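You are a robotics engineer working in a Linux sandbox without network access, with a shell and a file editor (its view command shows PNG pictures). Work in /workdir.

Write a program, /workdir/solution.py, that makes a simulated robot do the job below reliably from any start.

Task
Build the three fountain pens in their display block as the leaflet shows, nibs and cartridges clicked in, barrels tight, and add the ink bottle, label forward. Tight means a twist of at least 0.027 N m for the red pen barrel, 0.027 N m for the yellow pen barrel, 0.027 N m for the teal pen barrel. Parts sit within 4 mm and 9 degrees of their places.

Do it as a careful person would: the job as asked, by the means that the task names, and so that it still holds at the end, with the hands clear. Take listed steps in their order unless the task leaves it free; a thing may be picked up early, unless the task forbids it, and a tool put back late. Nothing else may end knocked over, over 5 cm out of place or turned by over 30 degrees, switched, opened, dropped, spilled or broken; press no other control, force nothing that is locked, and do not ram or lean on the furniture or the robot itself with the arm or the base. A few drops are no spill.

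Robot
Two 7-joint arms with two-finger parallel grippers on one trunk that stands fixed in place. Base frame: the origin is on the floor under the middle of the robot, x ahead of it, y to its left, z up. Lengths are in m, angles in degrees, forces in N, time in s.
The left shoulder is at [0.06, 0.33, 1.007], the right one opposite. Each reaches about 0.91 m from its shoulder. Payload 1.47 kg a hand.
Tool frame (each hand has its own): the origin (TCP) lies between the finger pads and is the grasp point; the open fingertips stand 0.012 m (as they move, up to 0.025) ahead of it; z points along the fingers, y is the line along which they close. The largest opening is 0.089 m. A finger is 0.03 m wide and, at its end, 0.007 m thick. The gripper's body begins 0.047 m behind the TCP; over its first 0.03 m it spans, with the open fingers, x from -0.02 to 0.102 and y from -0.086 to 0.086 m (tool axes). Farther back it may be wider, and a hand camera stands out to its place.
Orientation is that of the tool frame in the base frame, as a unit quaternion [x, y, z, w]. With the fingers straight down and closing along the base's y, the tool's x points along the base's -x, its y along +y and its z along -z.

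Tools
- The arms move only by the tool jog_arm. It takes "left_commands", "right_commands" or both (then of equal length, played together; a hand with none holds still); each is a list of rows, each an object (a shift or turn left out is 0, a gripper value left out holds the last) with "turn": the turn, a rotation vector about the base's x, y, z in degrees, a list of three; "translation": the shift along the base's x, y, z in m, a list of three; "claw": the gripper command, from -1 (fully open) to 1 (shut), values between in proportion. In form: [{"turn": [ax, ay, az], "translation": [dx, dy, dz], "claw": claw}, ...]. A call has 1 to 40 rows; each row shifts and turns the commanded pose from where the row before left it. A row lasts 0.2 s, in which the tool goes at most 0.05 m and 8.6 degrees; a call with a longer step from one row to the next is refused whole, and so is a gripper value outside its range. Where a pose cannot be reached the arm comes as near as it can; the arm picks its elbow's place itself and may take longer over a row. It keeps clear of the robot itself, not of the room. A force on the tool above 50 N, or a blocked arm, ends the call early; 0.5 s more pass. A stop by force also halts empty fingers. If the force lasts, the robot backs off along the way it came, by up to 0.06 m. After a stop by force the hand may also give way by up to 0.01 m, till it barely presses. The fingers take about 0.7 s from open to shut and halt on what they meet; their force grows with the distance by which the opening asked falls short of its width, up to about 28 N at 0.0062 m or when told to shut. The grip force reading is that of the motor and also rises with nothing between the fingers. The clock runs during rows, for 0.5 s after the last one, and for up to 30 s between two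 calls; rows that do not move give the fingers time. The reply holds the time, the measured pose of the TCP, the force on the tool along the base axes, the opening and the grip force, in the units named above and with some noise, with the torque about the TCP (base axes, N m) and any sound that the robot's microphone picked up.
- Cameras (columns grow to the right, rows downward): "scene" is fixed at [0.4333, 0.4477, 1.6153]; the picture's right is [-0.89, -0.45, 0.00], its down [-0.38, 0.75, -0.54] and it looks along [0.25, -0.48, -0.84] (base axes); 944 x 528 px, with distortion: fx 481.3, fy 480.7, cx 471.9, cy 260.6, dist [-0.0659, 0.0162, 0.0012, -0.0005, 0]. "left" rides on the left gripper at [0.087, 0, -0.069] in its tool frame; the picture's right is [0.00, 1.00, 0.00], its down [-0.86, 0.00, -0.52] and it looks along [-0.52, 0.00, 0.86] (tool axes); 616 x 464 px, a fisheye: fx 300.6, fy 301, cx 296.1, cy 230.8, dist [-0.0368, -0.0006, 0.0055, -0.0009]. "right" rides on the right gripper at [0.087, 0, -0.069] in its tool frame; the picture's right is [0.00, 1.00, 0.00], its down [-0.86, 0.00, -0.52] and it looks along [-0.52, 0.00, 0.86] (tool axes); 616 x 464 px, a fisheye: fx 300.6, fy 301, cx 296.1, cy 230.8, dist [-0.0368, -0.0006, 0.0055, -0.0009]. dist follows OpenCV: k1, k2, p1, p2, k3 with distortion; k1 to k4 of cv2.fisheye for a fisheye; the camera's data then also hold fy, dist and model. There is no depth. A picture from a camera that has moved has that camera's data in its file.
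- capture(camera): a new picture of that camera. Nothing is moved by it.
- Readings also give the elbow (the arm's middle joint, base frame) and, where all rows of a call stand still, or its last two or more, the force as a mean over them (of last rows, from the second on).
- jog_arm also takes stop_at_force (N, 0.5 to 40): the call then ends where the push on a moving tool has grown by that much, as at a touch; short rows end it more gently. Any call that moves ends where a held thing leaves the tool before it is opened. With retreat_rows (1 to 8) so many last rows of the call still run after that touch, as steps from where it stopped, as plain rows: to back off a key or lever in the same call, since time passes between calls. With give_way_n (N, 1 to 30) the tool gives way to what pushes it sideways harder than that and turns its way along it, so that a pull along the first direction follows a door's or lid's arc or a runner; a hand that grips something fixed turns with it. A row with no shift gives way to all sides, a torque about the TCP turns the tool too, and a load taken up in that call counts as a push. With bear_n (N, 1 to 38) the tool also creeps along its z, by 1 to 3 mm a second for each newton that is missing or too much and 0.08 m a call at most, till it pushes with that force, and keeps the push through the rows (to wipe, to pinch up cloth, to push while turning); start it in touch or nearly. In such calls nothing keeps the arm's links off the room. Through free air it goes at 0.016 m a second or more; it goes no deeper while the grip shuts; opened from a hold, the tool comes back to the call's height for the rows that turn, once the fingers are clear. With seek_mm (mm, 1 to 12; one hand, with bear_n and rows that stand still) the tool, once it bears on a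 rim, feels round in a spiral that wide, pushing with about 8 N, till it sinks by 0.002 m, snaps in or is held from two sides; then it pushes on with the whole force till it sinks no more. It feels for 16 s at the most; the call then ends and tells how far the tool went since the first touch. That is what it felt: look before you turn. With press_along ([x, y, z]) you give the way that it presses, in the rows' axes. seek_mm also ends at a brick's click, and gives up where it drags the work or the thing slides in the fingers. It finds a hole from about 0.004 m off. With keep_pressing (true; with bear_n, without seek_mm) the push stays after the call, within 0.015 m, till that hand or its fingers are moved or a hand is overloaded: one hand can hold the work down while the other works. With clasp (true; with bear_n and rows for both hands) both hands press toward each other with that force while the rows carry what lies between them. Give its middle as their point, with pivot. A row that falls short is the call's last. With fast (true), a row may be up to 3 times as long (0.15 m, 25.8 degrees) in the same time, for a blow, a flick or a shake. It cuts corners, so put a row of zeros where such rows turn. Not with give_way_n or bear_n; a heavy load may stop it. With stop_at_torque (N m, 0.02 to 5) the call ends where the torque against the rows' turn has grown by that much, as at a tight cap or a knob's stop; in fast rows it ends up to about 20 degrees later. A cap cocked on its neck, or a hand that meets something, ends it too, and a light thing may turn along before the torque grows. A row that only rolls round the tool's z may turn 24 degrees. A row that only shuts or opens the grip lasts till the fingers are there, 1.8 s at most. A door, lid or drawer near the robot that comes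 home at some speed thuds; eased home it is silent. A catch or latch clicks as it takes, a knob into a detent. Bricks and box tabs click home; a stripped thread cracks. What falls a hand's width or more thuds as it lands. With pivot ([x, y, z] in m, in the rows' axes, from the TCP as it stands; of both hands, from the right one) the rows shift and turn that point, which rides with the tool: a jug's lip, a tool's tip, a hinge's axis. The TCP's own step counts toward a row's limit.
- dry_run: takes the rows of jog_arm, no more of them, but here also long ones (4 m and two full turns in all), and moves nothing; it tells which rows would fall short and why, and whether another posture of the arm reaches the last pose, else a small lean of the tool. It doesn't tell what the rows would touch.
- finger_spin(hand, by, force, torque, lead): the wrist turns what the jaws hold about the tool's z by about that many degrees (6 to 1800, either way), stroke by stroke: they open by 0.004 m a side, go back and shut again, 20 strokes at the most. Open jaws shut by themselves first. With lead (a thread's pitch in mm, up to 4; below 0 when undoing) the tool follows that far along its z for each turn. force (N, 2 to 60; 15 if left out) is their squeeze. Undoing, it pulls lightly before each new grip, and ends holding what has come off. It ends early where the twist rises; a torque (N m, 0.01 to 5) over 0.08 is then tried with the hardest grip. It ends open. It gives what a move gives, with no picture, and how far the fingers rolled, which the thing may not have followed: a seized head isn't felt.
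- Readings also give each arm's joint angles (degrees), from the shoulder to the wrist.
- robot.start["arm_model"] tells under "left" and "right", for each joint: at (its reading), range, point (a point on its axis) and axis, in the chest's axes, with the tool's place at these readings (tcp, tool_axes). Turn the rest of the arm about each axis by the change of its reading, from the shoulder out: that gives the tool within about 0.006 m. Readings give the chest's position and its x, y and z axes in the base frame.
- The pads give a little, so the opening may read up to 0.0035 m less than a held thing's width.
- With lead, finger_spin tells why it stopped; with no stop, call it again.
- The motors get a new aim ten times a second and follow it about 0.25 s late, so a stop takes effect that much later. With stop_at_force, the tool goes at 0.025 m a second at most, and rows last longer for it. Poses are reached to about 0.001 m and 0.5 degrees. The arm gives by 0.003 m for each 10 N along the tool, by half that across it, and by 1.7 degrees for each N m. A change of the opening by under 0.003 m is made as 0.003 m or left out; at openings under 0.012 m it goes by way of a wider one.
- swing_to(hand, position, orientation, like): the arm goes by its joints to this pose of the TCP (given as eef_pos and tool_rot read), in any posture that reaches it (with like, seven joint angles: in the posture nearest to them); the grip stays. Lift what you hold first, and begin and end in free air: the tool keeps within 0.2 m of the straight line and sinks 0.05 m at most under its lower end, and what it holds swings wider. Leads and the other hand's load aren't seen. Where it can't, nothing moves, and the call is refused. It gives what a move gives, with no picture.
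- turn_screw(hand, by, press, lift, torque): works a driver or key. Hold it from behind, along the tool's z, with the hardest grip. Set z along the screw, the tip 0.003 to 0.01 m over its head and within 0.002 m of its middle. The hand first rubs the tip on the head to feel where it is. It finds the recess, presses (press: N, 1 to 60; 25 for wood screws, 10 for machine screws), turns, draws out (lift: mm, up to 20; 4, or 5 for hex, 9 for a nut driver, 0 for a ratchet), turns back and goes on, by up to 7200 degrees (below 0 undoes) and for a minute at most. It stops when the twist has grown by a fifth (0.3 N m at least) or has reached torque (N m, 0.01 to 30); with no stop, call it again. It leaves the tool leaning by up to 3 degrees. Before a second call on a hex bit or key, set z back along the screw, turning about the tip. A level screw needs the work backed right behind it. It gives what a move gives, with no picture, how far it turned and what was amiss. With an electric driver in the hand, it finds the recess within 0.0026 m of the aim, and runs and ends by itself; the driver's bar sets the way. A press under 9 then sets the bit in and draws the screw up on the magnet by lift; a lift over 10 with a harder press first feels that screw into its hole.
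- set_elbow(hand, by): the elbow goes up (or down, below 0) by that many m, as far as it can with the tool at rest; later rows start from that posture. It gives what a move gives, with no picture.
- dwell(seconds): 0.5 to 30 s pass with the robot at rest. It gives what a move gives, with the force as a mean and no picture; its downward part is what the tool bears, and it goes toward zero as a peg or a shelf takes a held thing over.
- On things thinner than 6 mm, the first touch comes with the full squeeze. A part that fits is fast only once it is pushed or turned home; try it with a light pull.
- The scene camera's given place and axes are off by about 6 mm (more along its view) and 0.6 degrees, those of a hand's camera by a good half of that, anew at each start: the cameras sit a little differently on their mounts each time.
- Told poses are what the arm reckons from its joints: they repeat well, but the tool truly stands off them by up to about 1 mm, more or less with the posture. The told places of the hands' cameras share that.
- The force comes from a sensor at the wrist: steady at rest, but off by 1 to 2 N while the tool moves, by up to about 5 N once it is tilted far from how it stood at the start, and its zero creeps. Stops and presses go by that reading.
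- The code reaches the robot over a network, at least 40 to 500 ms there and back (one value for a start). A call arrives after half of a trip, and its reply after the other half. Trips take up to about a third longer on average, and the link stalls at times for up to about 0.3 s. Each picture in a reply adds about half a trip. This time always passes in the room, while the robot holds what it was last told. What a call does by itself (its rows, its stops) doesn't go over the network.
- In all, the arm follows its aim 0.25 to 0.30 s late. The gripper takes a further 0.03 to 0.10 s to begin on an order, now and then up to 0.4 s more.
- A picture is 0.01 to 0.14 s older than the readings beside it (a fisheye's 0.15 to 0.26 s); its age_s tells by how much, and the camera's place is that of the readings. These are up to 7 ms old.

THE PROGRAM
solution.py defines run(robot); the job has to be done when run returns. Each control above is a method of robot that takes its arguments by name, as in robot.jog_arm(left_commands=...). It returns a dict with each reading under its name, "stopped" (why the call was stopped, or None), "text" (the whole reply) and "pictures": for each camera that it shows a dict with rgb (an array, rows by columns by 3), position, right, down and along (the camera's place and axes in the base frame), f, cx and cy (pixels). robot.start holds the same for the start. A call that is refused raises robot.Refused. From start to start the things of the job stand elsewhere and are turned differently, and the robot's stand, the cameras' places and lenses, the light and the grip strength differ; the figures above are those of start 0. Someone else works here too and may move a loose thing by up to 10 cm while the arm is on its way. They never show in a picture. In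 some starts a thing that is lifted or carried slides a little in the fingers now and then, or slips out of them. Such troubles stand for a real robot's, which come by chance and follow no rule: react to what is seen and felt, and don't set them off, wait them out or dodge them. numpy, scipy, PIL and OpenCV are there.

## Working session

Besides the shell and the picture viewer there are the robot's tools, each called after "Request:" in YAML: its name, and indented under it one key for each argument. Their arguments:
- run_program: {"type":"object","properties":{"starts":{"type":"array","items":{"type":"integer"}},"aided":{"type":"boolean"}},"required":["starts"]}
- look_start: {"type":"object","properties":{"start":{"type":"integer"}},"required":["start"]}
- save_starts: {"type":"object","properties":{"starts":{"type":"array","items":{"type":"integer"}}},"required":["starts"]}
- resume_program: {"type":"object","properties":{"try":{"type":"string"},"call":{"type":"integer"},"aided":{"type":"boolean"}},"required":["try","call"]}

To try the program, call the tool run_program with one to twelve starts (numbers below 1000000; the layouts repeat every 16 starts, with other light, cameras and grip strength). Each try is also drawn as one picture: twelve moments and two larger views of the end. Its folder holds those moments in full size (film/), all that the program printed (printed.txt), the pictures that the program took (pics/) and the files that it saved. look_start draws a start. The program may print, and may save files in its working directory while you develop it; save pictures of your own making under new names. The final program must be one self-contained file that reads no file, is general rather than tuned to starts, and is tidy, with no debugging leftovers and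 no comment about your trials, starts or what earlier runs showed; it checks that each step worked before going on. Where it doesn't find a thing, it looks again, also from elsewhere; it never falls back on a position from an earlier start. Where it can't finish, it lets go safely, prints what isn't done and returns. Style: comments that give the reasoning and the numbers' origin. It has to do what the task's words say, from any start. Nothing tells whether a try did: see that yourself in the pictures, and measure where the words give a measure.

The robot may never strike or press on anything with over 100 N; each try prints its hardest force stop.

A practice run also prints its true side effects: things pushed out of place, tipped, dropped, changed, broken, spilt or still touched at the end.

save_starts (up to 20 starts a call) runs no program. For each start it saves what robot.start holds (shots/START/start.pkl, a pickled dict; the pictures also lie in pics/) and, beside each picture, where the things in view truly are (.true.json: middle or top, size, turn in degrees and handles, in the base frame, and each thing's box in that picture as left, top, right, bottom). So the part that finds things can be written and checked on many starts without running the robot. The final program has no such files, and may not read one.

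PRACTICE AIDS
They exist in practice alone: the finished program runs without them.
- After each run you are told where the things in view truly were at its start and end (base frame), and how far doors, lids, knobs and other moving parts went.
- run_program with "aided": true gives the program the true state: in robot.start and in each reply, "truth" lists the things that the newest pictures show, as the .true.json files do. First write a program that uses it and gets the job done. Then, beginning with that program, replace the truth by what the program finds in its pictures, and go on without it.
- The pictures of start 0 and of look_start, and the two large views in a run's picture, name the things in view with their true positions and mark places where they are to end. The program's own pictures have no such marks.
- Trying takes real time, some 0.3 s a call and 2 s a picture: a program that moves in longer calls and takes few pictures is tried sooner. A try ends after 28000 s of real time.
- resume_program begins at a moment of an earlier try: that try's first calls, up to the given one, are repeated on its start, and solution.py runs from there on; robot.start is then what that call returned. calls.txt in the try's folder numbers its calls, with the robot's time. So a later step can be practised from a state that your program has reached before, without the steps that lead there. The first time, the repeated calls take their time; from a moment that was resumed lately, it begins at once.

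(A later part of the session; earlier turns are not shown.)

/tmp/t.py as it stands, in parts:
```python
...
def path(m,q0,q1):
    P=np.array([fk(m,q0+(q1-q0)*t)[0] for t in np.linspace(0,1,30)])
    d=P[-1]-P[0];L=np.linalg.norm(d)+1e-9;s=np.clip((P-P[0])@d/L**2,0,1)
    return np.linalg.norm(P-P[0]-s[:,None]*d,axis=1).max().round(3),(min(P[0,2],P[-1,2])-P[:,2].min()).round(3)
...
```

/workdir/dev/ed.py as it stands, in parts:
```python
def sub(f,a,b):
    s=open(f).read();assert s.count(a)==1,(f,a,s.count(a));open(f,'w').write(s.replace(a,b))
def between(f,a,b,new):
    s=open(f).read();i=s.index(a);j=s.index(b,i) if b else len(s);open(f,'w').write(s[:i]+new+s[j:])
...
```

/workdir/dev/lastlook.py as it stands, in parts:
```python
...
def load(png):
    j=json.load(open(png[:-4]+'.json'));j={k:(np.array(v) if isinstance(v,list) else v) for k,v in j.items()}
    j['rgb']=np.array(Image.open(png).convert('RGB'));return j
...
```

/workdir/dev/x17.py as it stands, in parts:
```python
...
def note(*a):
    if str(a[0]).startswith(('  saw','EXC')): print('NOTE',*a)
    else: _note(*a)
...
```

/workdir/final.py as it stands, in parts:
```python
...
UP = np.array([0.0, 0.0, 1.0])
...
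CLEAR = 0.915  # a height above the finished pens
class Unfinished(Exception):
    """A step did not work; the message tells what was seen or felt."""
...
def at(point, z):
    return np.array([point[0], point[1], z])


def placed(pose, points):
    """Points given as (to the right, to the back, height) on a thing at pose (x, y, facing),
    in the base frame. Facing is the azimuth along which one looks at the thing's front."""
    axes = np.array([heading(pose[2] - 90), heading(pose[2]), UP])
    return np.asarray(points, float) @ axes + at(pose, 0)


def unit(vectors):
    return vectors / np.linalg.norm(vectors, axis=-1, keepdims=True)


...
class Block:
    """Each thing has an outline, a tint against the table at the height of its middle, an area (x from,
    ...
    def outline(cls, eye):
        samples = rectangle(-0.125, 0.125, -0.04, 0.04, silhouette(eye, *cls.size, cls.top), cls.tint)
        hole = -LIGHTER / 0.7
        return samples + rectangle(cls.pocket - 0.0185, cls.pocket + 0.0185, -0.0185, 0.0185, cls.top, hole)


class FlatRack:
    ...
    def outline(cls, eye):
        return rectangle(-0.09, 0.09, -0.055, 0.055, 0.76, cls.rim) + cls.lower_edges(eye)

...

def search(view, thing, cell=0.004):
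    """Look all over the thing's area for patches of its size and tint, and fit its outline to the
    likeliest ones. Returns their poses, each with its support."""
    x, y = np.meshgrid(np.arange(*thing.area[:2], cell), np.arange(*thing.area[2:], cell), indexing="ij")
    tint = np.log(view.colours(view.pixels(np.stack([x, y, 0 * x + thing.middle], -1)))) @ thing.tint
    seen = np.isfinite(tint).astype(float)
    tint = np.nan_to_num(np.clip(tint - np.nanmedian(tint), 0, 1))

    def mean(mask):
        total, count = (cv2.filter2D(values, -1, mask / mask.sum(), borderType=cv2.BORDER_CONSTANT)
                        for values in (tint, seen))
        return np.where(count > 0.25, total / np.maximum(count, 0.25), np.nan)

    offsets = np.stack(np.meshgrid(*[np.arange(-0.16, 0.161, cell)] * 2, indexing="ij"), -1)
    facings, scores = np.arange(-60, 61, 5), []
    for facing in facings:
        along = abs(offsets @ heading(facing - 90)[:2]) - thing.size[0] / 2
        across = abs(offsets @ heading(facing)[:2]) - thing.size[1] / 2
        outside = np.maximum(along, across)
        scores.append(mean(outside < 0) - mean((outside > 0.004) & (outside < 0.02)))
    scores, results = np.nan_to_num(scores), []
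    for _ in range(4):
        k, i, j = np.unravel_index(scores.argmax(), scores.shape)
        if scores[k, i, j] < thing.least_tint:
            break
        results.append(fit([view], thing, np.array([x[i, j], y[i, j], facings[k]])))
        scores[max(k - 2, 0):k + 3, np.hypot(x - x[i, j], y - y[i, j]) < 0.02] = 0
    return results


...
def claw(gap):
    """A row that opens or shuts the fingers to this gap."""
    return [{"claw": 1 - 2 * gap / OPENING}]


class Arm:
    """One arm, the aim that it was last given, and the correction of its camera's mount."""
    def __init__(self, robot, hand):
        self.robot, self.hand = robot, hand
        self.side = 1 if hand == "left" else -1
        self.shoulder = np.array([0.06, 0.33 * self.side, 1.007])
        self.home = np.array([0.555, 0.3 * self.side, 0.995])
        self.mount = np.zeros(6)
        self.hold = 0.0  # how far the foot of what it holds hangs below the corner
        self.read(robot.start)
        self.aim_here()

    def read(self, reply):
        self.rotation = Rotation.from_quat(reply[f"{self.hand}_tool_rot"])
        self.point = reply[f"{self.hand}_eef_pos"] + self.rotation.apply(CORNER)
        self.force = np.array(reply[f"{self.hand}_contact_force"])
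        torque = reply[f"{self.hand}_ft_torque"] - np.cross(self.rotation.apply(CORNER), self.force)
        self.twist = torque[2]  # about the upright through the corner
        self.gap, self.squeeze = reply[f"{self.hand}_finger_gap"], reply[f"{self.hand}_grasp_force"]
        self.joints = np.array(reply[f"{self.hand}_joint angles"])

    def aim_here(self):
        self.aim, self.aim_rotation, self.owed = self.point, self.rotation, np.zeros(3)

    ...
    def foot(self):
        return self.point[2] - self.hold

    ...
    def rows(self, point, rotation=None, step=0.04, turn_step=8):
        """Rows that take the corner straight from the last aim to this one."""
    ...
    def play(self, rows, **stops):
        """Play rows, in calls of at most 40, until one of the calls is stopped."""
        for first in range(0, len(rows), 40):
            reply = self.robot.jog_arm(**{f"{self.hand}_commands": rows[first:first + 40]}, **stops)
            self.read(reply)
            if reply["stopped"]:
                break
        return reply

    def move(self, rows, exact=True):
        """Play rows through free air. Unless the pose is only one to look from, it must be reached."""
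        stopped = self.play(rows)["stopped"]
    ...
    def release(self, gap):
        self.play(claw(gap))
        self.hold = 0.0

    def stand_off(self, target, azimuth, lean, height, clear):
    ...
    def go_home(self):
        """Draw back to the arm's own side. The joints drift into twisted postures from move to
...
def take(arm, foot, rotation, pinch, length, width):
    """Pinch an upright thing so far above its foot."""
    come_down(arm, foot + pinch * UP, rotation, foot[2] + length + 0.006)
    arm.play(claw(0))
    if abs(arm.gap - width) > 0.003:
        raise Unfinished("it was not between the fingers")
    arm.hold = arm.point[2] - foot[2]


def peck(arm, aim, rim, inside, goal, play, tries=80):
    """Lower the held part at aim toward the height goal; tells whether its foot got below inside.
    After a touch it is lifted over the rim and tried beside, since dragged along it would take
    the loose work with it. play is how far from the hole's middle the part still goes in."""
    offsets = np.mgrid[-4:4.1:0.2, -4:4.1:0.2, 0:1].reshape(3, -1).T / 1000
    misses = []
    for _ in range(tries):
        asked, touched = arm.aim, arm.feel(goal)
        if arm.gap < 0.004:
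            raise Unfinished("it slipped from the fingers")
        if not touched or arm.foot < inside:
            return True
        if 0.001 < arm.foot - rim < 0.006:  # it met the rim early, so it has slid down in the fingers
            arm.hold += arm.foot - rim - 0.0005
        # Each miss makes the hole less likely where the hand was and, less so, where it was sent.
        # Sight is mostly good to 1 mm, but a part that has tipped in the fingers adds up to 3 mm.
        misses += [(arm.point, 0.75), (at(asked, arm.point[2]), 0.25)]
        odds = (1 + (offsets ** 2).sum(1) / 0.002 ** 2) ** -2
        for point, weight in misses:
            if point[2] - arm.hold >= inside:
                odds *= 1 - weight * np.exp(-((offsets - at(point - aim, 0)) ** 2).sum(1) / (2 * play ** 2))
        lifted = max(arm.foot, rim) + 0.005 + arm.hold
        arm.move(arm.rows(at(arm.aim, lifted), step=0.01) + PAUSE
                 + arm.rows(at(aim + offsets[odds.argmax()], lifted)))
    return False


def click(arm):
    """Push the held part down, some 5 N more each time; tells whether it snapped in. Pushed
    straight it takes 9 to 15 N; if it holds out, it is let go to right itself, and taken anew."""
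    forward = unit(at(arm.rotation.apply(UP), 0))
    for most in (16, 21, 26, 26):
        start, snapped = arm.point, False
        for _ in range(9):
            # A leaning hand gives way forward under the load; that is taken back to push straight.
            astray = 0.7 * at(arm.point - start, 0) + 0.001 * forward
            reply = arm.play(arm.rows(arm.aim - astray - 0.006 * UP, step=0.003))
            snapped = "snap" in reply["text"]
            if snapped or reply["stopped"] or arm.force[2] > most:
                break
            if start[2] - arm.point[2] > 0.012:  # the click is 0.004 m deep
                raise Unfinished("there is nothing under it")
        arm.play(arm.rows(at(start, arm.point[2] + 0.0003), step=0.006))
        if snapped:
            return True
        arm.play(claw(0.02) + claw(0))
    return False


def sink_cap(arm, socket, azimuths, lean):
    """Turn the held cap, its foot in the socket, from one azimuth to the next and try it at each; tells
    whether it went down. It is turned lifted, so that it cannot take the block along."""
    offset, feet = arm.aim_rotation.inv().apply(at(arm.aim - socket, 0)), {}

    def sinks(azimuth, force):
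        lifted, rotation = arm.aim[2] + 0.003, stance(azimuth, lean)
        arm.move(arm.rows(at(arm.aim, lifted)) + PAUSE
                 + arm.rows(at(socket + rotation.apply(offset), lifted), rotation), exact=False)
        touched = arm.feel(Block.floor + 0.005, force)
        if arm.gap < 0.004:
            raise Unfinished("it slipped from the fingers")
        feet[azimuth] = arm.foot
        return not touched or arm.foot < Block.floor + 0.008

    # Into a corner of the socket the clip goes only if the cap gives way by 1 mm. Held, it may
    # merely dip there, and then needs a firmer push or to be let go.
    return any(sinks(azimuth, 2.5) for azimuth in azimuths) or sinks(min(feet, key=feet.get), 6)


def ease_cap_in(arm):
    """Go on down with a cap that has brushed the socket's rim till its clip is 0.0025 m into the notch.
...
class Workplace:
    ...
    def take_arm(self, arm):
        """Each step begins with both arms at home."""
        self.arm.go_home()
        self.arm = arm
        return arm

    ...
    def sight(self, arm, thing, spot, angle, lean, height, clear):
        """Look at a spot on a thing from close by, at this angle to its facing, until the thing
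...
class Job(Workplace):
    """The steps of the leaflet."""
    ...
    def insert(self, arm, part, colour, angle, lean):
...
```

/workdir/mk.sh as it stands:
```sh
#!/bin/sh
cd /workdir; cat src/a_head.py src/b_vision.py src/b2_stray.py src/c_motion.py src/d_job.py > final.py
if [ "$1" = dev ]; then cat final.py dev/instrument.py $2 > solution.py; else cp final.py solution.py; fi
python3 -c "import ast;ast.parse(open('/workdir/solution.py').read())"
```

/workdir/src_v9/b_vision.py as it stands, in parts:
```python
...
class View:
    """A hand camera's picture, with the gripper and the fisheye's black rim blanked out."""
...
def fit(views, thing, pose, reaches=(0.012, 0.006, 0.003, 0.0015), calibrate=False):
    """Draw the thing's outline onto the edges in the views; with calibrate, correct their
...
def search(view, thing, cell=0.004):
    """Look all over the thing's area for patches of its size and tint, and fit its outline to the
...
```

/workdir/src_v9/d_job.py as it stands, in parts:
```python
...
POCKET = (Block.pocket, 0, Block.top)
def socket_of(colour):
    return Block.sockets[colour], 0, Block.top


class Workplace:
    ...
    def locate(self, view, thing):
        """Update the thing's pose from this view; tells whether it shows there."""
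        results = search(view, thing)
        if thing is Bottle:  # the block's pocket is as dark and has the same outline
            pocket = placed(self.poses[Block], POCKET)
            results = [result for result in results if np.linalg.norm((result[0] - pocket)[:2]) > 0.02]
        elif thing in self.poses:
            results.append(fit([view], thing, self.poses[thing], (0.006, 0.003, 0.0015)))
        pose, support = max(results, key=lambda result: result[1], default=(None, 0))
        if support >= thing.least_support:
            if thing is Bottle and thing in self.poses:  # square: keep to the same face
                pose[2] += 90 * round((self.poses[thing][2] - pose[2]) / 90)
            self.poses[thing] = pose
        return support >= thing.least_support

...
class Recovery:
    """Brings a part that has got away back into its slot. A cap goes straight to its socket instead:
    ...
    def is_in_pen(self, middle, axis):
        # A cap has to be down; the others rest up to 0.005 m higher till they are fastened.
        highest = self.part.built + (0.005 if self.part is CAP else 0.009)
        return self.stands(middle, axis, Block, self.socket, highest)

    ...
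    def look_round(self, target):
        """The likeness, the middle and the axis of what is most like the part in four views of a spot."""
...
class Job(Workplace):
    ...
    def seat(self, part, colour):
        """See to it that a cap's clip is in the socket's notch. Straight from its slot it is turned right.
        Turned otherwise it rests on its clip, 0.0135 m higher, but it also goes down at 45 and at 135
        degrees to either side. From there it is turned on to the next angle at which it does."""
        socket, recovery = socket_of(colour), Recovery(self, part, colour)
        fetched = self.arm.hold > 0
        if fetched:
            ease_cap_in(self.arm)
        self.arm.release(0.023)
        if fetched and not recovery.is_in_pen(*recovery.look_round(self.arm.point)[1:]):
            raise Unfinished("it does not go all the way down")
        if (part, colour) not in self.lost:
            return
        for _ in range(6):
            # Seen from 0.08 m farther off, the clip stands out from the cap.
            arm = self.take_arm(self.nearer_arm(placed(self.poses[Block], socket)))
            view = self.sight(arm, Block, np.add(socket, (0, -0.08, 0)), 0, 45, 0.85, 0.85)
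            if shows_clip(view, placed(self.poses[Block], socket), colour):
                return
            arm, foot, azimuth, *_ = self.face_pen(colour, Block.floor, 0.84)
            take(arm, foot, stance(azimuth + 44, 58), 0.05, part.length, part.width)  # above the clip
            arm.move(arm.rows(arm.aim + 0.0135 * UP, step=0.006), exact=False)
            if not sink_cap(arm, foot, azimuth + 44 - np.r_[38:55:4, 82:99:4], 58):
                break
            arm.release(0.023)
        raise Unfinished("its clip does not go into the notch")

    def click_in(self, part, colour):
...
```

```bash
cd /workdir && python3 - <<'EOF'
exec(open('dev/ed.py').read())
sub(C,'''        self.hold = 0.0  # how far the foot of what it holds hangs below the corner
''','''        self.hold = 0.0  # how far the foot of what it holds hangs below the corner
        self.snapped = False  # whether that has been heard to click in, in whatever call
''')
sub(C,'''        self.joints = np.array(reply[f"{self.hand}_joint angles"])
''','''        self.joints = np.array(reply[f"{self.hand}_joint angles"])
        self.snapped |= "snap" in reply["text"]
''')
sub(C,'''            if reply["stopped"]:
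                break
        return reply
''','''            if reply["stopped"]:
                if not stops:  # unforeseen, and the robot has dropped the rest of the way
                    self.aim_here()
                break
        return reply
''')
sub(C,'''    arm.hold = arm.point[2] - foot[2]
''','''    arm.hold, arm.snapped = arm.point[2] - foot[2], False
''')
sub(C,'''        if not touched or arm.foot < inside:
''','''        if not touched or arm.foot < inside or arm.snapped:
''')
between(C,'def click(arm):','def sink_cap(','''def click(arm):
    """Push the held part down, some 5 N more each time; tells whether it snapped in. Pushed straight it
    takes 9 to 15 N. If it holds out, it is let go to right itself, and may snap in even then."""
    forward = unit(at(arm.rotation.apply(UP), 0))
    for most in (16, 21, 26, 26):
        start = arm.point
        for _ in range(9):
            if arm.snapped or arm.force[2] > most:
                break
            if start[2] - arm.point[2] > 0.014:  # a cartridge slides 0.01 m before its click
                raise Unfinished("there is nothing under it")
            # A leaning hand gives way forward under the load; that is taken back to push straight.
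            astray = 0.7 * at(arm.point - start, 0) + 0.001 * forward
            if arm.play(arm.rows(arm.aim - astray - 0.006 * UP, step=0.003))["stopped"]:
                break
        arm.play(arm.rows(at(start, arm.point[2] + 0.0003), step=0.006))
        if arm.snapped:
            break
        arm.play(claw(0.02) + claw(0))
        if arm.gap < 0.004:
            raise Unfinished("it slipped from the fingers")
    return arm.snapped


''')
between(D,'''        socket, recovery = socket_of(colour), Recovery(self, part, colour)
''','''            # Seen from 0.08 m''','''        socket, recovery = socket_of(colour), Recovery(self, part, colour)
        if self.arm.hold:
            ease_cap_in(self.arm)
        for _ in range(6):
            self.arm.release(0.023)
            if not recovery.is_in_pen(*recovery.look_round(placed(self.poses[Block], socket))[1:]):
                raise Unfinished("it does not go all the way down")
            if (part, colour) not in self.lost:
                return
''')
sub(D,'''                break
            arm.release(0.023)
        raise Unfinished("its clip''','''                break
        raise Unfinished("its clip''')
EOF
grep -n "def seat" -A28 src/d_job.py; grep -n "snapped" src/*.py; paste <(grep capture runs/062_start129/calls.txt | awk '{print $1":"$2}') <(ls runs/062_start129/pics | grep png | sort -n | tail -n +4) | tail -64 | sed 's/.png//;s/\t/=/;s/_left/L/;s/_right/R/' | tr '\n' ' '
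```

```text
492:    def seat(self, part, colour):
493-        """See to it that a cap's clip is in the socket's notch. Straight from its slot it is turned right.
494-        Turned otherwise it rests on its clip, 0.0135 m higher, but it also goes down at 45 and at 135
495-        degrees to either side. From there it is turned on to the next angle at which it does."""
496-        socket, recovery = socket_of(colour), Recovery(self, part, colour)
497-        if self.arm.hold:
498-            ease_cap_in(self.arm)
499-        for _ in range(6):
500-            self.arm.release(0.023)
501-            if not recovery.is_in_pen(*recovery.look_round(placed(self.poses[Block], socket))[1:]):
502-                raise Unfinished("it does not go all the way down")
503-            if (part, colour) not in self.lost:
504-                return
505-            # Seen from 0.08 m farther off, the clip stands out from the cap.
506-            arm = self.take_arm(self.nearer_arm(placed(self.poses[Block], socket)))
507-            view = self.sight(arm, Block, np.add(socket, (0, -0.08, 0)), 0, 45, 0.85, 0.85)
508-            if shows_clip(view, placed(self.poses[Block], socket), colour):
509-                return
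510-            arm, foot, azimuth, *_ = self.face_pen(colour, Block.floor, 0.84)
511-            take(arm, foot, stance(azimuth + 44, 58), 0.05, part.length, part.width)  # above the clip
512-            arm.move(arm.rows(arm.aim + 0.0135 * UP, step=0.006), exact=False)
513-            if not sink_cap(arm, foot, azimuth + 44 - np.r_[38:55:4, 82:99:4], 58):
514-                break
515-        raise Unfinished("its clip does not go into the notch")
516-
517-    def click_in(self, part, colour):
518-        """Click a nib or cartridge home; one that is no longer held rests 0.004 m above that."""
519-        if not self.arm.hold:
520-            arm, foot, azimuth, _, lean = self.face_pen(colour, part.built + 0.004 - part.length, part.clear)
src/c_motion.py:62:        self.snapped = False  # whether that has been heard to click in, in whatever call
src/c_motion.py:74:        self.snapped |= "snap" in reply["text"]
src/c_motion.py:228:    arm.hold, arm.snapped = arm.point[2] - foot[2], False
src/c_motion.py:241:        if not touched or arm.foot < inside or arm.snapped:
src/c_motion.py:259:    """Push the held part down, some 5 N more each time; tells whether it snapped in. Pushed straight it
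src/c_motion.py:265:            if arm.snapped or arm.force[2] > most:
src/c_motion.py:274:        if arm.snapped:
src/c_motion.py:279:    return arm.snapped
3357:6997.0=3448R 3361:7001.7=3452R 3364:7006.0=3455R 3368:7012.1=3459R 3371:7016.6=3462R 3375:7021.4=3466R 3378:7026.2=3469R 3382:7031.0=3473R 3385:7035.6=3476R 3389:7042.0=3480R 3392:7046.6=3483R 3396:7053.0=3487R 3401:7057.5=3492R 3404:7062.4=3495R 3408:7067.0=3499R 3411:7071.4=3502R 3415:7076.1=3506R 3418:7080.6=3509R 3422:7085.4=3513R 3425:7089.8=3516R 3429:7094.4=3520R 3432:7098.8=3523R 3436:7103.4=3527R 3439:7108.0=3530R 3443:7112.7=3534R 3448:7117.1=3539R 3451:7121.8=3542R 3455:7126.5=3546R 3458:7131.2=3549R 3462:7135.9=3553R 3465:7140.4=3556R 3469:7145.1=3560R 3472:7149.7=3563R 3476:7154.6=3567R 3479:7159.2=3570R 3483:7164.0=3574R 3486:7168.6=3577R 3490:7173.4=3581R 3495:7177.8=3586R 3498:7182.4=3589R 3502:7188.8=3593R 3505:7193.4=3596R 3509:7198.1=3600R 3512:7202.7=3603R 3516:7207.4=3607R 3519:7212.0=3610R 3523:7217.0=3614R 3526:7221.6=3617R 3530:7226.3=3621R 3533:7230.8=3624R 3537:7236.9=3628R 3542:7241.4=3633R 3545:7246.0=3636R 3549:7250.7=3640R 3552:7255.4=3643R 3556:7260.2=3647R 3559:7264.9=3650R 3563:7269.9=3654R 3566:7274.7=3657R 3571:7280.9=3662R 3574:7285.4=3665R 3578:7290.0=3669R 3581:7294.4=3672R 3588:7304.9=3680R 
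```

```bash
cd /workdir && python3 - <<'EOF'
exec(open('dev/ed.py').read())
sub(C,'''    arm.hold, arm.snapped = arm.point[2] - foot[2], False
''','''    arm.hold = arm.point[2] - foot[2]
''')
sub(C,'''        self.play(claw(gap))
        self.hold = 0.0
''','''        self.play(claw(gap))
        self.hold, self.snapped = 0.0, False
''')
EOF
./mk.sh; grep -n "^class Bottle" -A22 src/b_vision.py; python3 - <<'EOF'
import sys,numpy as np
sys.path.insert(0,'dev');sys.path.insert(0,'.')
from lastlook import *
from PIL import ImageDraw
np.set_printoptions(precision=4,suppress=True)
ns=[3448,3452,3455,3459,3650,3654,3657,3662,3665]
W=Image.new('RGB',(616*3,464*3))
for i,n in enumerate(ns):
    p=f'runs/062_start129/pics/{n}_right.png';v=S.View(load(p),0.06,np.zeros(6))
    print(n,[(q,round(s,2)) for q,s in S.search(v,S.Bottle)],S.fit([v],S.Bottle,np.array([0.607,-0.105,18]))[1])
    m=Image.open(p).convert('RGB');ImageDraw.Draw(m).text((5,5),str(n),fill='yellow');W.paste(m,(616*(i%3),464*(i//3)))
W.save('/tmp/a.png')
EOF
```

```text
120:class Bottle:
121-    name, size, middle, tint = "ink bottle", (0.035, 0.035), 0.77, -(YELLOWER + REDDER) / 0.65
122-    area, least_tint, least_support = (0.49, 0.85, -0.45, 0.15), 0.45, 0.45
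123-    tops = [(0.0175, 0.801)]
124-
125-    @classmethod
126-    def outline(cls, eye):
127-        return rectangle(-0.0172, 0.0172, -0.0172, 0.0172, 0.782, (cls.tint * 0.65 - LIGHTER) / 1.2, 0.002)
128-
129-
130-class Arc:
131-    """A stretch of a round part's rim, to find the part's axis by."""
132-
133-    def __init__(self, z, radius, contrast, angles):
134-        self.samples = circle(z * UP, radius, contrast, angles)
135-
136-    def outline(self, eye):
137-        return self.samples
138-
139-
140-def find_edges(view, thing, pose, reach):
141-    """For each sample of the outline, the best edge of the expected contrast within reach (m)
142-    across it: the sample's place on the thing, the edge's pixel, its normal and its weight."""
3448 [(array([ 0.81, -0.09, 25.  ]), 0), (array([ 0.8101, -0.0907, 10.2172]), np.float64(0.06)), (array([  0.81,  -0.09, -10.  ]), 0), (array([  0.81,  -0.09, -60.  ]), 0)] 0.6176470588235294
3452 [(array([ 0.6056, -0.1035, 16.9538]), np.float64(0.72)), (array([ 0.6055, -0.1036, 19.2851]), np.float64(0.75)), (array([  0.6053,  -0.1036, -66.9565]), np.float64(0.68)), (array([ 0.6053, -0.1036, 23.0435]), np.float64(0.68))] 0.7205882352941176
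3455 [(array([ 0.8101, -0.0905, 10.7723]), np.float64(0.1)), (array([ 0.81, -0.09, 25.  ]), 0), (array([  0.81,  -0.09, -60.  ]), 0), (array([  0.806,  -0.09 , -10.   ]), 0)] 0.6029411764705882
3459 [(array([ 0.6059, -0.1037, 16.43  ]), np.float64(0.71)), (array([ 0.6057, -0.1037, 19.1927]), np.float64(0.75)), (array([  0.6054,  -0.1038, -66.5623]), np.float64(0.62)), (array([ 0.6054, -0.1038, 23.4377]), np.float64(0.62))] 0.7205882352941176
3650 [(array([ 0.81, -0.09, 25.  ]), 0), (array([ 0.81, -0.09, 10.  ]), 0), (array([  0.81,  -0.09, -10.  ]), 0), (array([  0.81,  -0.09, -60.  ]), 0)] 0.5735294117647058
3654 [(array([ 0.6056, -0.1037, 19.2876]), np.float64(0.75)), (array([ 0.6058, -0.1037, 16.2426]), np.float64(0.71)), (array([  0.6053,  -0.1038, -66.7517]), np.float64(0.6)), (array([ 0.6053, -0.1038, 23.2483]), np.float64(0.6))] 0.7352941176470589
3657 [(array([ 0.81, -0.09, 10.  ]), 0), (array([ 0.81, -0.09, 25.  ]), 0), (array([  0.81,  -0.09, -10.  ]), 0), (array([  0.81,  -0.09, -60.  ]), 0)] 0.6029411764705882
3662 [(array([ 0.6057, -0.1033, 16.3057]), np.float64(0.71)), (array([ 0.6056, -0.1034, 19.1075]), np.float64(0.75)), (array([  0.6053,  -0.1034, -66.7406]), np.float64(0.65)), (array([ 0.6053, -0.1034, 23.2594]), np.float64(0.65))] 0.7205882352941176
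3665 [(array([ 0.8101, -0.0903, 10.4565]), np.float64(0.06)), (array([ 0.81, -0.09, 25.  ]), 0), (array([  0.81,  -0.09, -10.  ]), 0), (array([  0.81,  -0.09, -60.  ]), 0)] 0.6029411764705882
```

View /tmp/a.png

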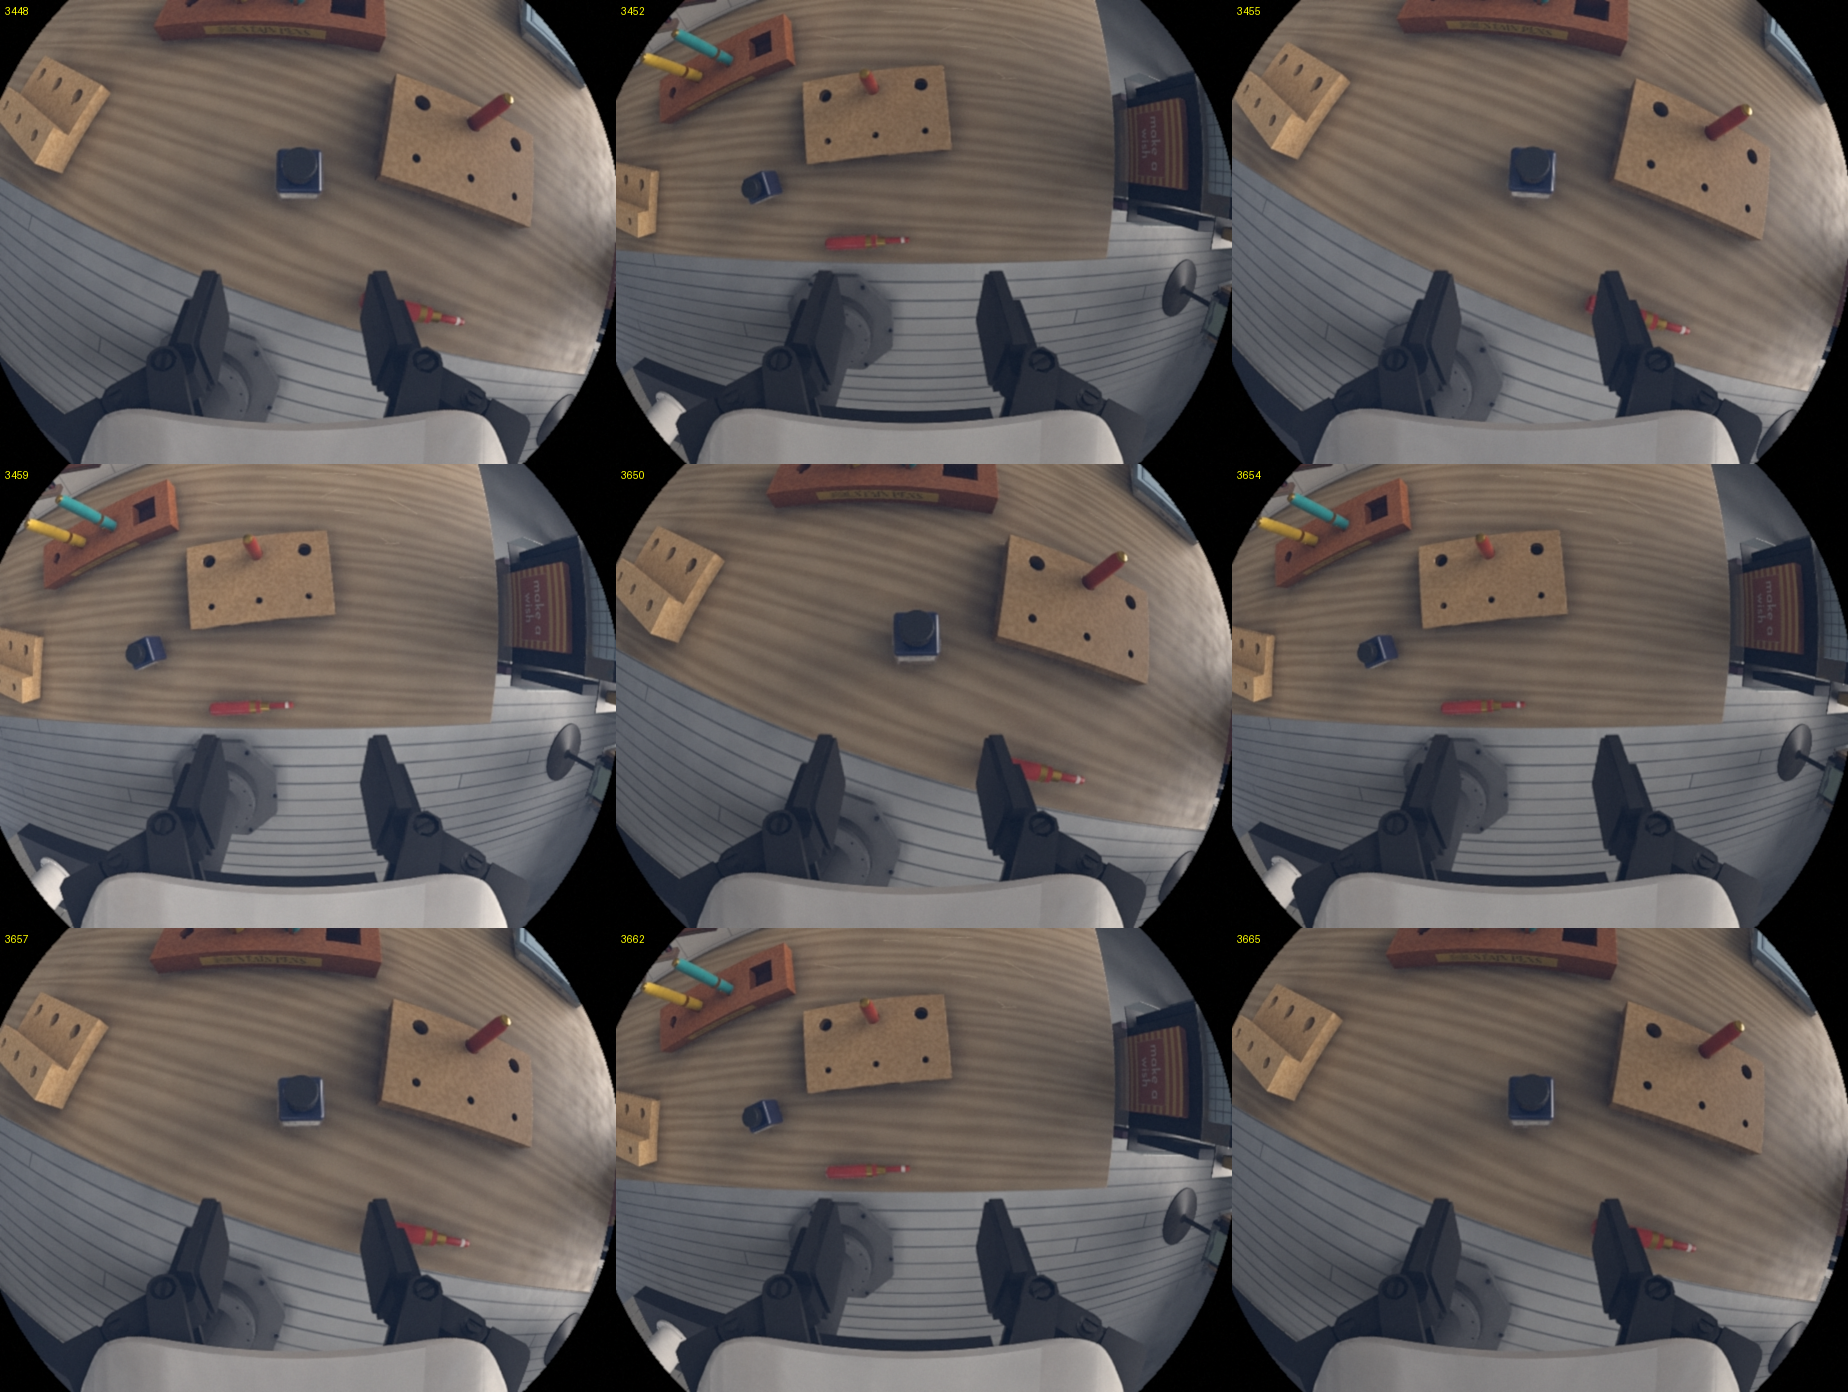

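```bash
cd /workdir && python3 - <<'EOF'
exec(open('dev/ed.py').read())
sub(B,'''def search(view, thing, cell=0.004):
    """Look all over the thing's area for patches of its size and tint, and fit its outline to the
    likeliest ones. Returns their poses, each with its support."""''','''def search(view, thing, decoys=(), cell=0.004):
    """Look all over the thing's area, but for these places, for patches of its size and tint, and
    fit its outline to the likeliest ones. Returns their poses, each with its support."""''')
sub(B,'''    scores, results = np.nan_to_num(scores), []
''','''    scores, results = np.nan_to_num(scores), []
    for decoy in decoys:
        scores[:, np.hypot(x - decoy[0], y - decoy[1]) < 0.03] = 0
''')
between(D,'''        results = search(view, thing)
''','''            results.append(fit([view]''','''        # The block's pocket is as dark as the bottle and has the same outline.
        results = search(view, thing, [placed(self.poses[Block], POCKET)] if thing is Bottle else [])
        if thing in self.poses:
''')
EOF
./mk.sh; grep -n "def locate" -A16 src/d_job.py; cat > dev/bot.py <<'EOF'
# every close or far look at the bottle in the dev logs, old against new
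import sys,glob,pickle,os,numpy as np
sys.path.insert(0,'dev');sys.path.insert(0,'.')
from lastlook import *
np.set_printoptions(precision=4,suppress=True)
pocket=S.placed(np.array([0.791,-0.009,12]),S.POCKET)
for n in [3448,3455,3650,3657,3665]:
    v=S.View(load(f'runs/062_start129/pics/{n}_right.png'),0.06,np.zeros(6))
    print(n,max(((round(s,2),tuple(q.round(4))) for q,s in S.search(v,S.Bottle,[pocket]))))
res=[]
for d in sorted(glob.glob('runs/04[5-9]_*')+glob.glob('runs/037_*')):
    if not os.path.exists(d+'/log.pkl'): continue
    L=pickle.load(open(d+'/log.pkl','rb'))
    ps=sorted(glob.glob(d+'/pics/*.png'),key=lambda p:int(os.path.basename(p).split('_')[0]))[3:]
    if len(ps)!=len(L): continue
    block=None
    for p,l in zip(ps,L):
        if l.get('thing')=='Block' and l['ok']: block=l['pose']
        if l.get('thing')=='Bottle' and block is not None:
            v=S.View(load(p),l['gap'],l['mount'].copy())
            r=S.search(v,S.Bottle,[S.placed(block,S.POCKET)])
            q,s=max(r,key=lambda r:r[1],default=(None,0))
            res.append((l['ok'],s,np.linalg.norm((q-l['pose'])[:2])*1000 if l['ok'] and s>0.45 else 0))
R=np.array(res);print(len(R),'old ok',R[:,0].sum(),'new ok',(R[:,1]>0.45).sum(),'max diff mm',R[:,2].max(),'support',np.percentile(R[:,1],[0,5,50]))
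EOF
python3 dev/bot.py; cat dev/x2.py dev/x7.py
```

```text
69:    def locate(self, view, thing):
70-        """Update the thing's pose from this view; tells whether it shows there."""
71-        # The block's pocket is as dark as the bottle and has the same outline.
72-        results = search(view, thing, [placed(self.poses[Block], POCKET)] if thing is Bottle else [])
73-        if thing in self.poses:
74-            results.append(fit([view], thing, self.poses[thing], (0.006, 0.003, 0.0015)))
75-        pose, support = max(results, key=lambda result: result[1], default=(None, 0))
76-        if support >= thing.least_support:
77-            if thing is Bottle and thing in self.poses:  # square: keep to the same face
78-                pose[2] += 90 * round((self.poses[thing][2] - pose[2]) / 90)
79-            self.poses[thing] = pose
80-        return support >= thing.least_support
81-
82-    def find(self, arm, thing):
83-        self.take_arm(arm)
84-        for x, y, lean in LOOKOUTS:
85-            arm.over(np.array([x, y * arm.side, arm.home[2]]), stance(0, lean), exact=False)
3448 (np.float64(0.63), (np.float64(0.6049), np.float64(-0.1026), np.float64(16.2104)))
3455 (np.float64(0.63), (np.float64(0.6048), np.float64(-0.1025), np.float64(17.4349)))
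3650 (np.float64(0.6), (np.float64(0.6049), np.float64(-0.1026), np.float64(17.1387)))
3657 (np.float64(0.63), (np.float64(0.605), np.float64(-0.1024), np.float64(17.7311)))
3665 (np.float64(0.63), (np.float64(0.6046), np.float64(-0.1025), np.float64(18.6654)))
216 old ok 215.0 new ok 214 max diff mm 0.0015274224346797354 support [0.     0.5294 0.6765]


# ---- injected drops, to practise the recovery
import zlib
DROP_P=0.4;SHOW=0
RNG=[None];PLAN={}
_p2=Arm.play
def _play2(s,rows,**k):
    c=_caller();st=STEP[0]
    if s.hold and s.gap>0.004 and st.endswith('add_part') and 'fetch' in ''.join(f.name for f in traceback.extract_stack()):
        if st not in PLAN: PLAN[st]=RNG[0].choice(['lift','carry','hover','peck'],p=[.1,.5,.25,.15]) if RNG[0].random()<DROP_P else None
        kind='carry' if c.endswith('stand_off') else 'hover' if c.endswith('insert') else 'peck' if c.endswith(('peck','feel')) else 'lift' if c.endswith('fetch') else ''
        if kind==PLAN[st]:
            PLAN[st]=None;n=RNG[0].integers(1 if kind=='lift' else 0,len(rows)) if not c.endswith('feel') else 0
            if c.endswith('feel'): rows=[{}]
            rows=[dict(r) for r in rows[:n+2]];rows[n].update(claw(max(0.013,s.gap+0.005))[0])
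            _p2(s,rows);r=_p2(s,claw(0));s.aim_here();r['stopped']='the held thing left the tool'
            note('DROP',st[:-9],kind,s.point.round(3));return r
    return _p2(s,rows,**k)
Arm.play=_play2
_run0=_run
def _run(robot):
    RNG[0]=np.random.default_rng(zlib.crc32(robot.start['pictures']['left']['rgb'].tobytes()))
    _run0(robot)

# ---- no drops of caps, no screwing, no bottle
DROP_P=0.5
for c in Block.sockets: PLAN[c+' cap add_part']=None
Job.tighten=lambda s,p,c:s.arm.release(0.023)
def _nob(s): s.sight(s.take_arm(s.right),Block,(0,0,Block.top),0,30,0.93,CLEAR)
Job.add_bottle=_nob
```

```bash
cd /workdir && sed -i 's/^            res.append((l/            if l["ok"] and s<0.45: print(p,l["pose"],S.placed(block,S.POCKET),l["label"],S.fit([v],S.Bottle,l["pose"],(0.006,0.003,0.0015))[1])\n&/' dev/bot.py && python3 dev/bot.py | tail -2; cat > dev/x18.py <<'EOF'

# ---- resume while a cartridge is being pushed: click it with logging
def _run(robot):
    job=Job(robot);arm=job.arm=job.right;arm.hold=0.028
    _pl=Arm.play
    def pl(s,rows,**k):
        r=_pl(s,rows,**k)
        note(len(rows),s.point.round(4),s.force,s.gap,[l[:60] for l in r['text'].split('\n') if l.startswith('heard')] or '')
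        return r
    Arm.play=pl
    note(click(arm));arm.release(0.03);arm.go_home()
SHOW=70
EOF
./mk.sh dev dev/x18.py
```

```text
runs/046_start5/pics/052_right.png [ 0.7725 -0.0776 78.1386] [ 0.7828 -0.0805  0.772 ] add_bottle/find 1.0
216 old ok 215.0 new ok 214 max diff mm 0.0015274224346797354 support [0.     0.5294 0.6765]
```

Request:
resume_program:
  try: "062_start129"
  call: 225
  aided: true

```text
start 129: the program ran to its end; ended at 420 s after 5 calls; force stops 0; side effects: none; picture: runs/071_start129/film.png
truly, at the start (base frame, m): pen display block middle [0.791, -0.009, 0.756], turned -78.0 degrees; red pen cap middle [0.643, 0.234, 0.775], turned -103.0 degrees; yellow pen cap middle [0.63, 0.176, 0.775], turned -103.0 degrees; teal pen cap middle [0.657, 0.292, 0.775], turned -103.0 degrees; square ink bottle middle [0.607, -0.105, 0.77], turned -72.0 degrees; red nib unit middle [0.57, 0.19, 0.785], turned -103.0 degrees; red ink cartridge middle [0.671, -0.316, 0.769], turned -85.0 degrees; red pen barrel middle [0.725, -0.251, 0.785], turned -85.0 degrees; yellow nib unit middle [0.597, 0.306, 0.785], turned -103.0 degrees; yellow ink cartridge middle [0.666, -0.256, 0.769], turned -85.0 degrees; yellow pen barrel middle [0.731, -0.311, 0.785], turned -85.0 degrees; teal nib unit middle [0.583, 0.248, 0.785], turned -103.0 degrees; teal ink cartridge middle [0.661, -0.196, 0.769], turned -85.0 degrees; teal pen barrel middle [0.72, -0.191, 0.785], turned -85.0 degrees; pen parts rack middle [0.615, 0.241, 0.765], turned -103.0 degrees
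truly, at the end (base frame, m): pen display block middle [0.791, -0.009, 0.756], turned -78.0 degrees; red pen cap middle [0.771, 0.079, 0.781], turned -78.0 degrees; yellow pen cap middle [0.783, 0.02, 0.781], turned -75.0 degrees; teal pen cap middle [0.795, -0.038, 0.781], turned -76.0 degrees; square ink bottle middle [0.607, -0.105, 0.77], turned -72.0 degrees; red nib unit middle [0.773, 0.08, 0.808], turned -78.0 degrees; red ink cartridge middle [0.773, 0.08, 0.836], turned -56.0 degrees; red pen barrel middle [0.725, -0.251, 0.785], turned -85.0 degrees; yellow nib unit middle [0.784, 0.021, 0.808], turned -78.0 degrees; yellow ink cartridge middle [0.666, -0.256, 0.769], turned -85.0 degrees; yellow pen barrel middle [0.731, -0.311, 0.785], turned -85.0 degrees; teal nib unit middle [0.797, -0.038, 0.808], turned -78.0 degrees; teal ink cartridge middle [0.661, -0.196, 0.769], turned -85.0 degrees; teal pen barrel middle [0.72, -0.191, 0.785], turned -85.0 degrees; pen parts rack middle [0.615, 0.24, 0.765], turned -103.0 degrees; pen parts rack middle [0.696, -0.254, 0.75], turned -85.0 degrees
3 [0.7738 0.0789 0.8438] [-0.4  0.6 16.8] 0.0073 
1 [0.7725 0.0782 0.8391] [0.1 1.2 9.5] 0.0073 ['heard: snap']
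True
1 [0.7723 0.0784 0.8384] [ 0.2  1.2 -0.1] 0.03 
16 [ 0.5526 -0.3006  0.98  ] [-0.6  1.   0.1] 0.03 
2 [ 0.5526 -0.3004  0.9798] [-0.2  0.7 -0.3] 0.03 
UNFINISHED  the right hand fell short NOTE UNFINISHED  the right hand fell short
```

```bash
cd /workdir && cat dev/x2.py > dev/x20.py && cat >> dev/x20.py <<'EOF'

# ---- caps only, and a bound on the time
DROP_P=0.5;SHOW=40
_at2=Job.attempt
def _attempt2(s,what,step,*a):
    if what=='teal nib':
        s.arm.go_home();s.sight(s.take_arm(s.right),Block,(0,0,Block.top),0,50,0.92,CLEAR)
        note('END',[(round((TR[c+' pen cap']['yaw']-TR['pen display block']['yaw']+180)%360-180),TR[c+' pen cap']['centre'][2]) for c in Block.sockets]);raise SystemError
    return _at2(s,what,step,*a)
Job.attempt=_attempt2
_l3=Arm.look
def _look3(s):
    if s.robot.last['clock']>2600 if hasattr(s.robot,'last') and isinstance(s.robot.last,dict) and 'clock' in s.robot.last else False: note('TIME');raise SystemError
    return _l3(s)
Arm.look=_look3
_note=note
def note(*a):
    if str(a[0]).startswith(('  saw','EXC','  Grip','  EndTo')) or 'left the tool' in str(a): print('NOTE',*a)
    else: _note(*a)
EOF
./mk.sh dev dev/x20.py
```

```text
(no output)
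```

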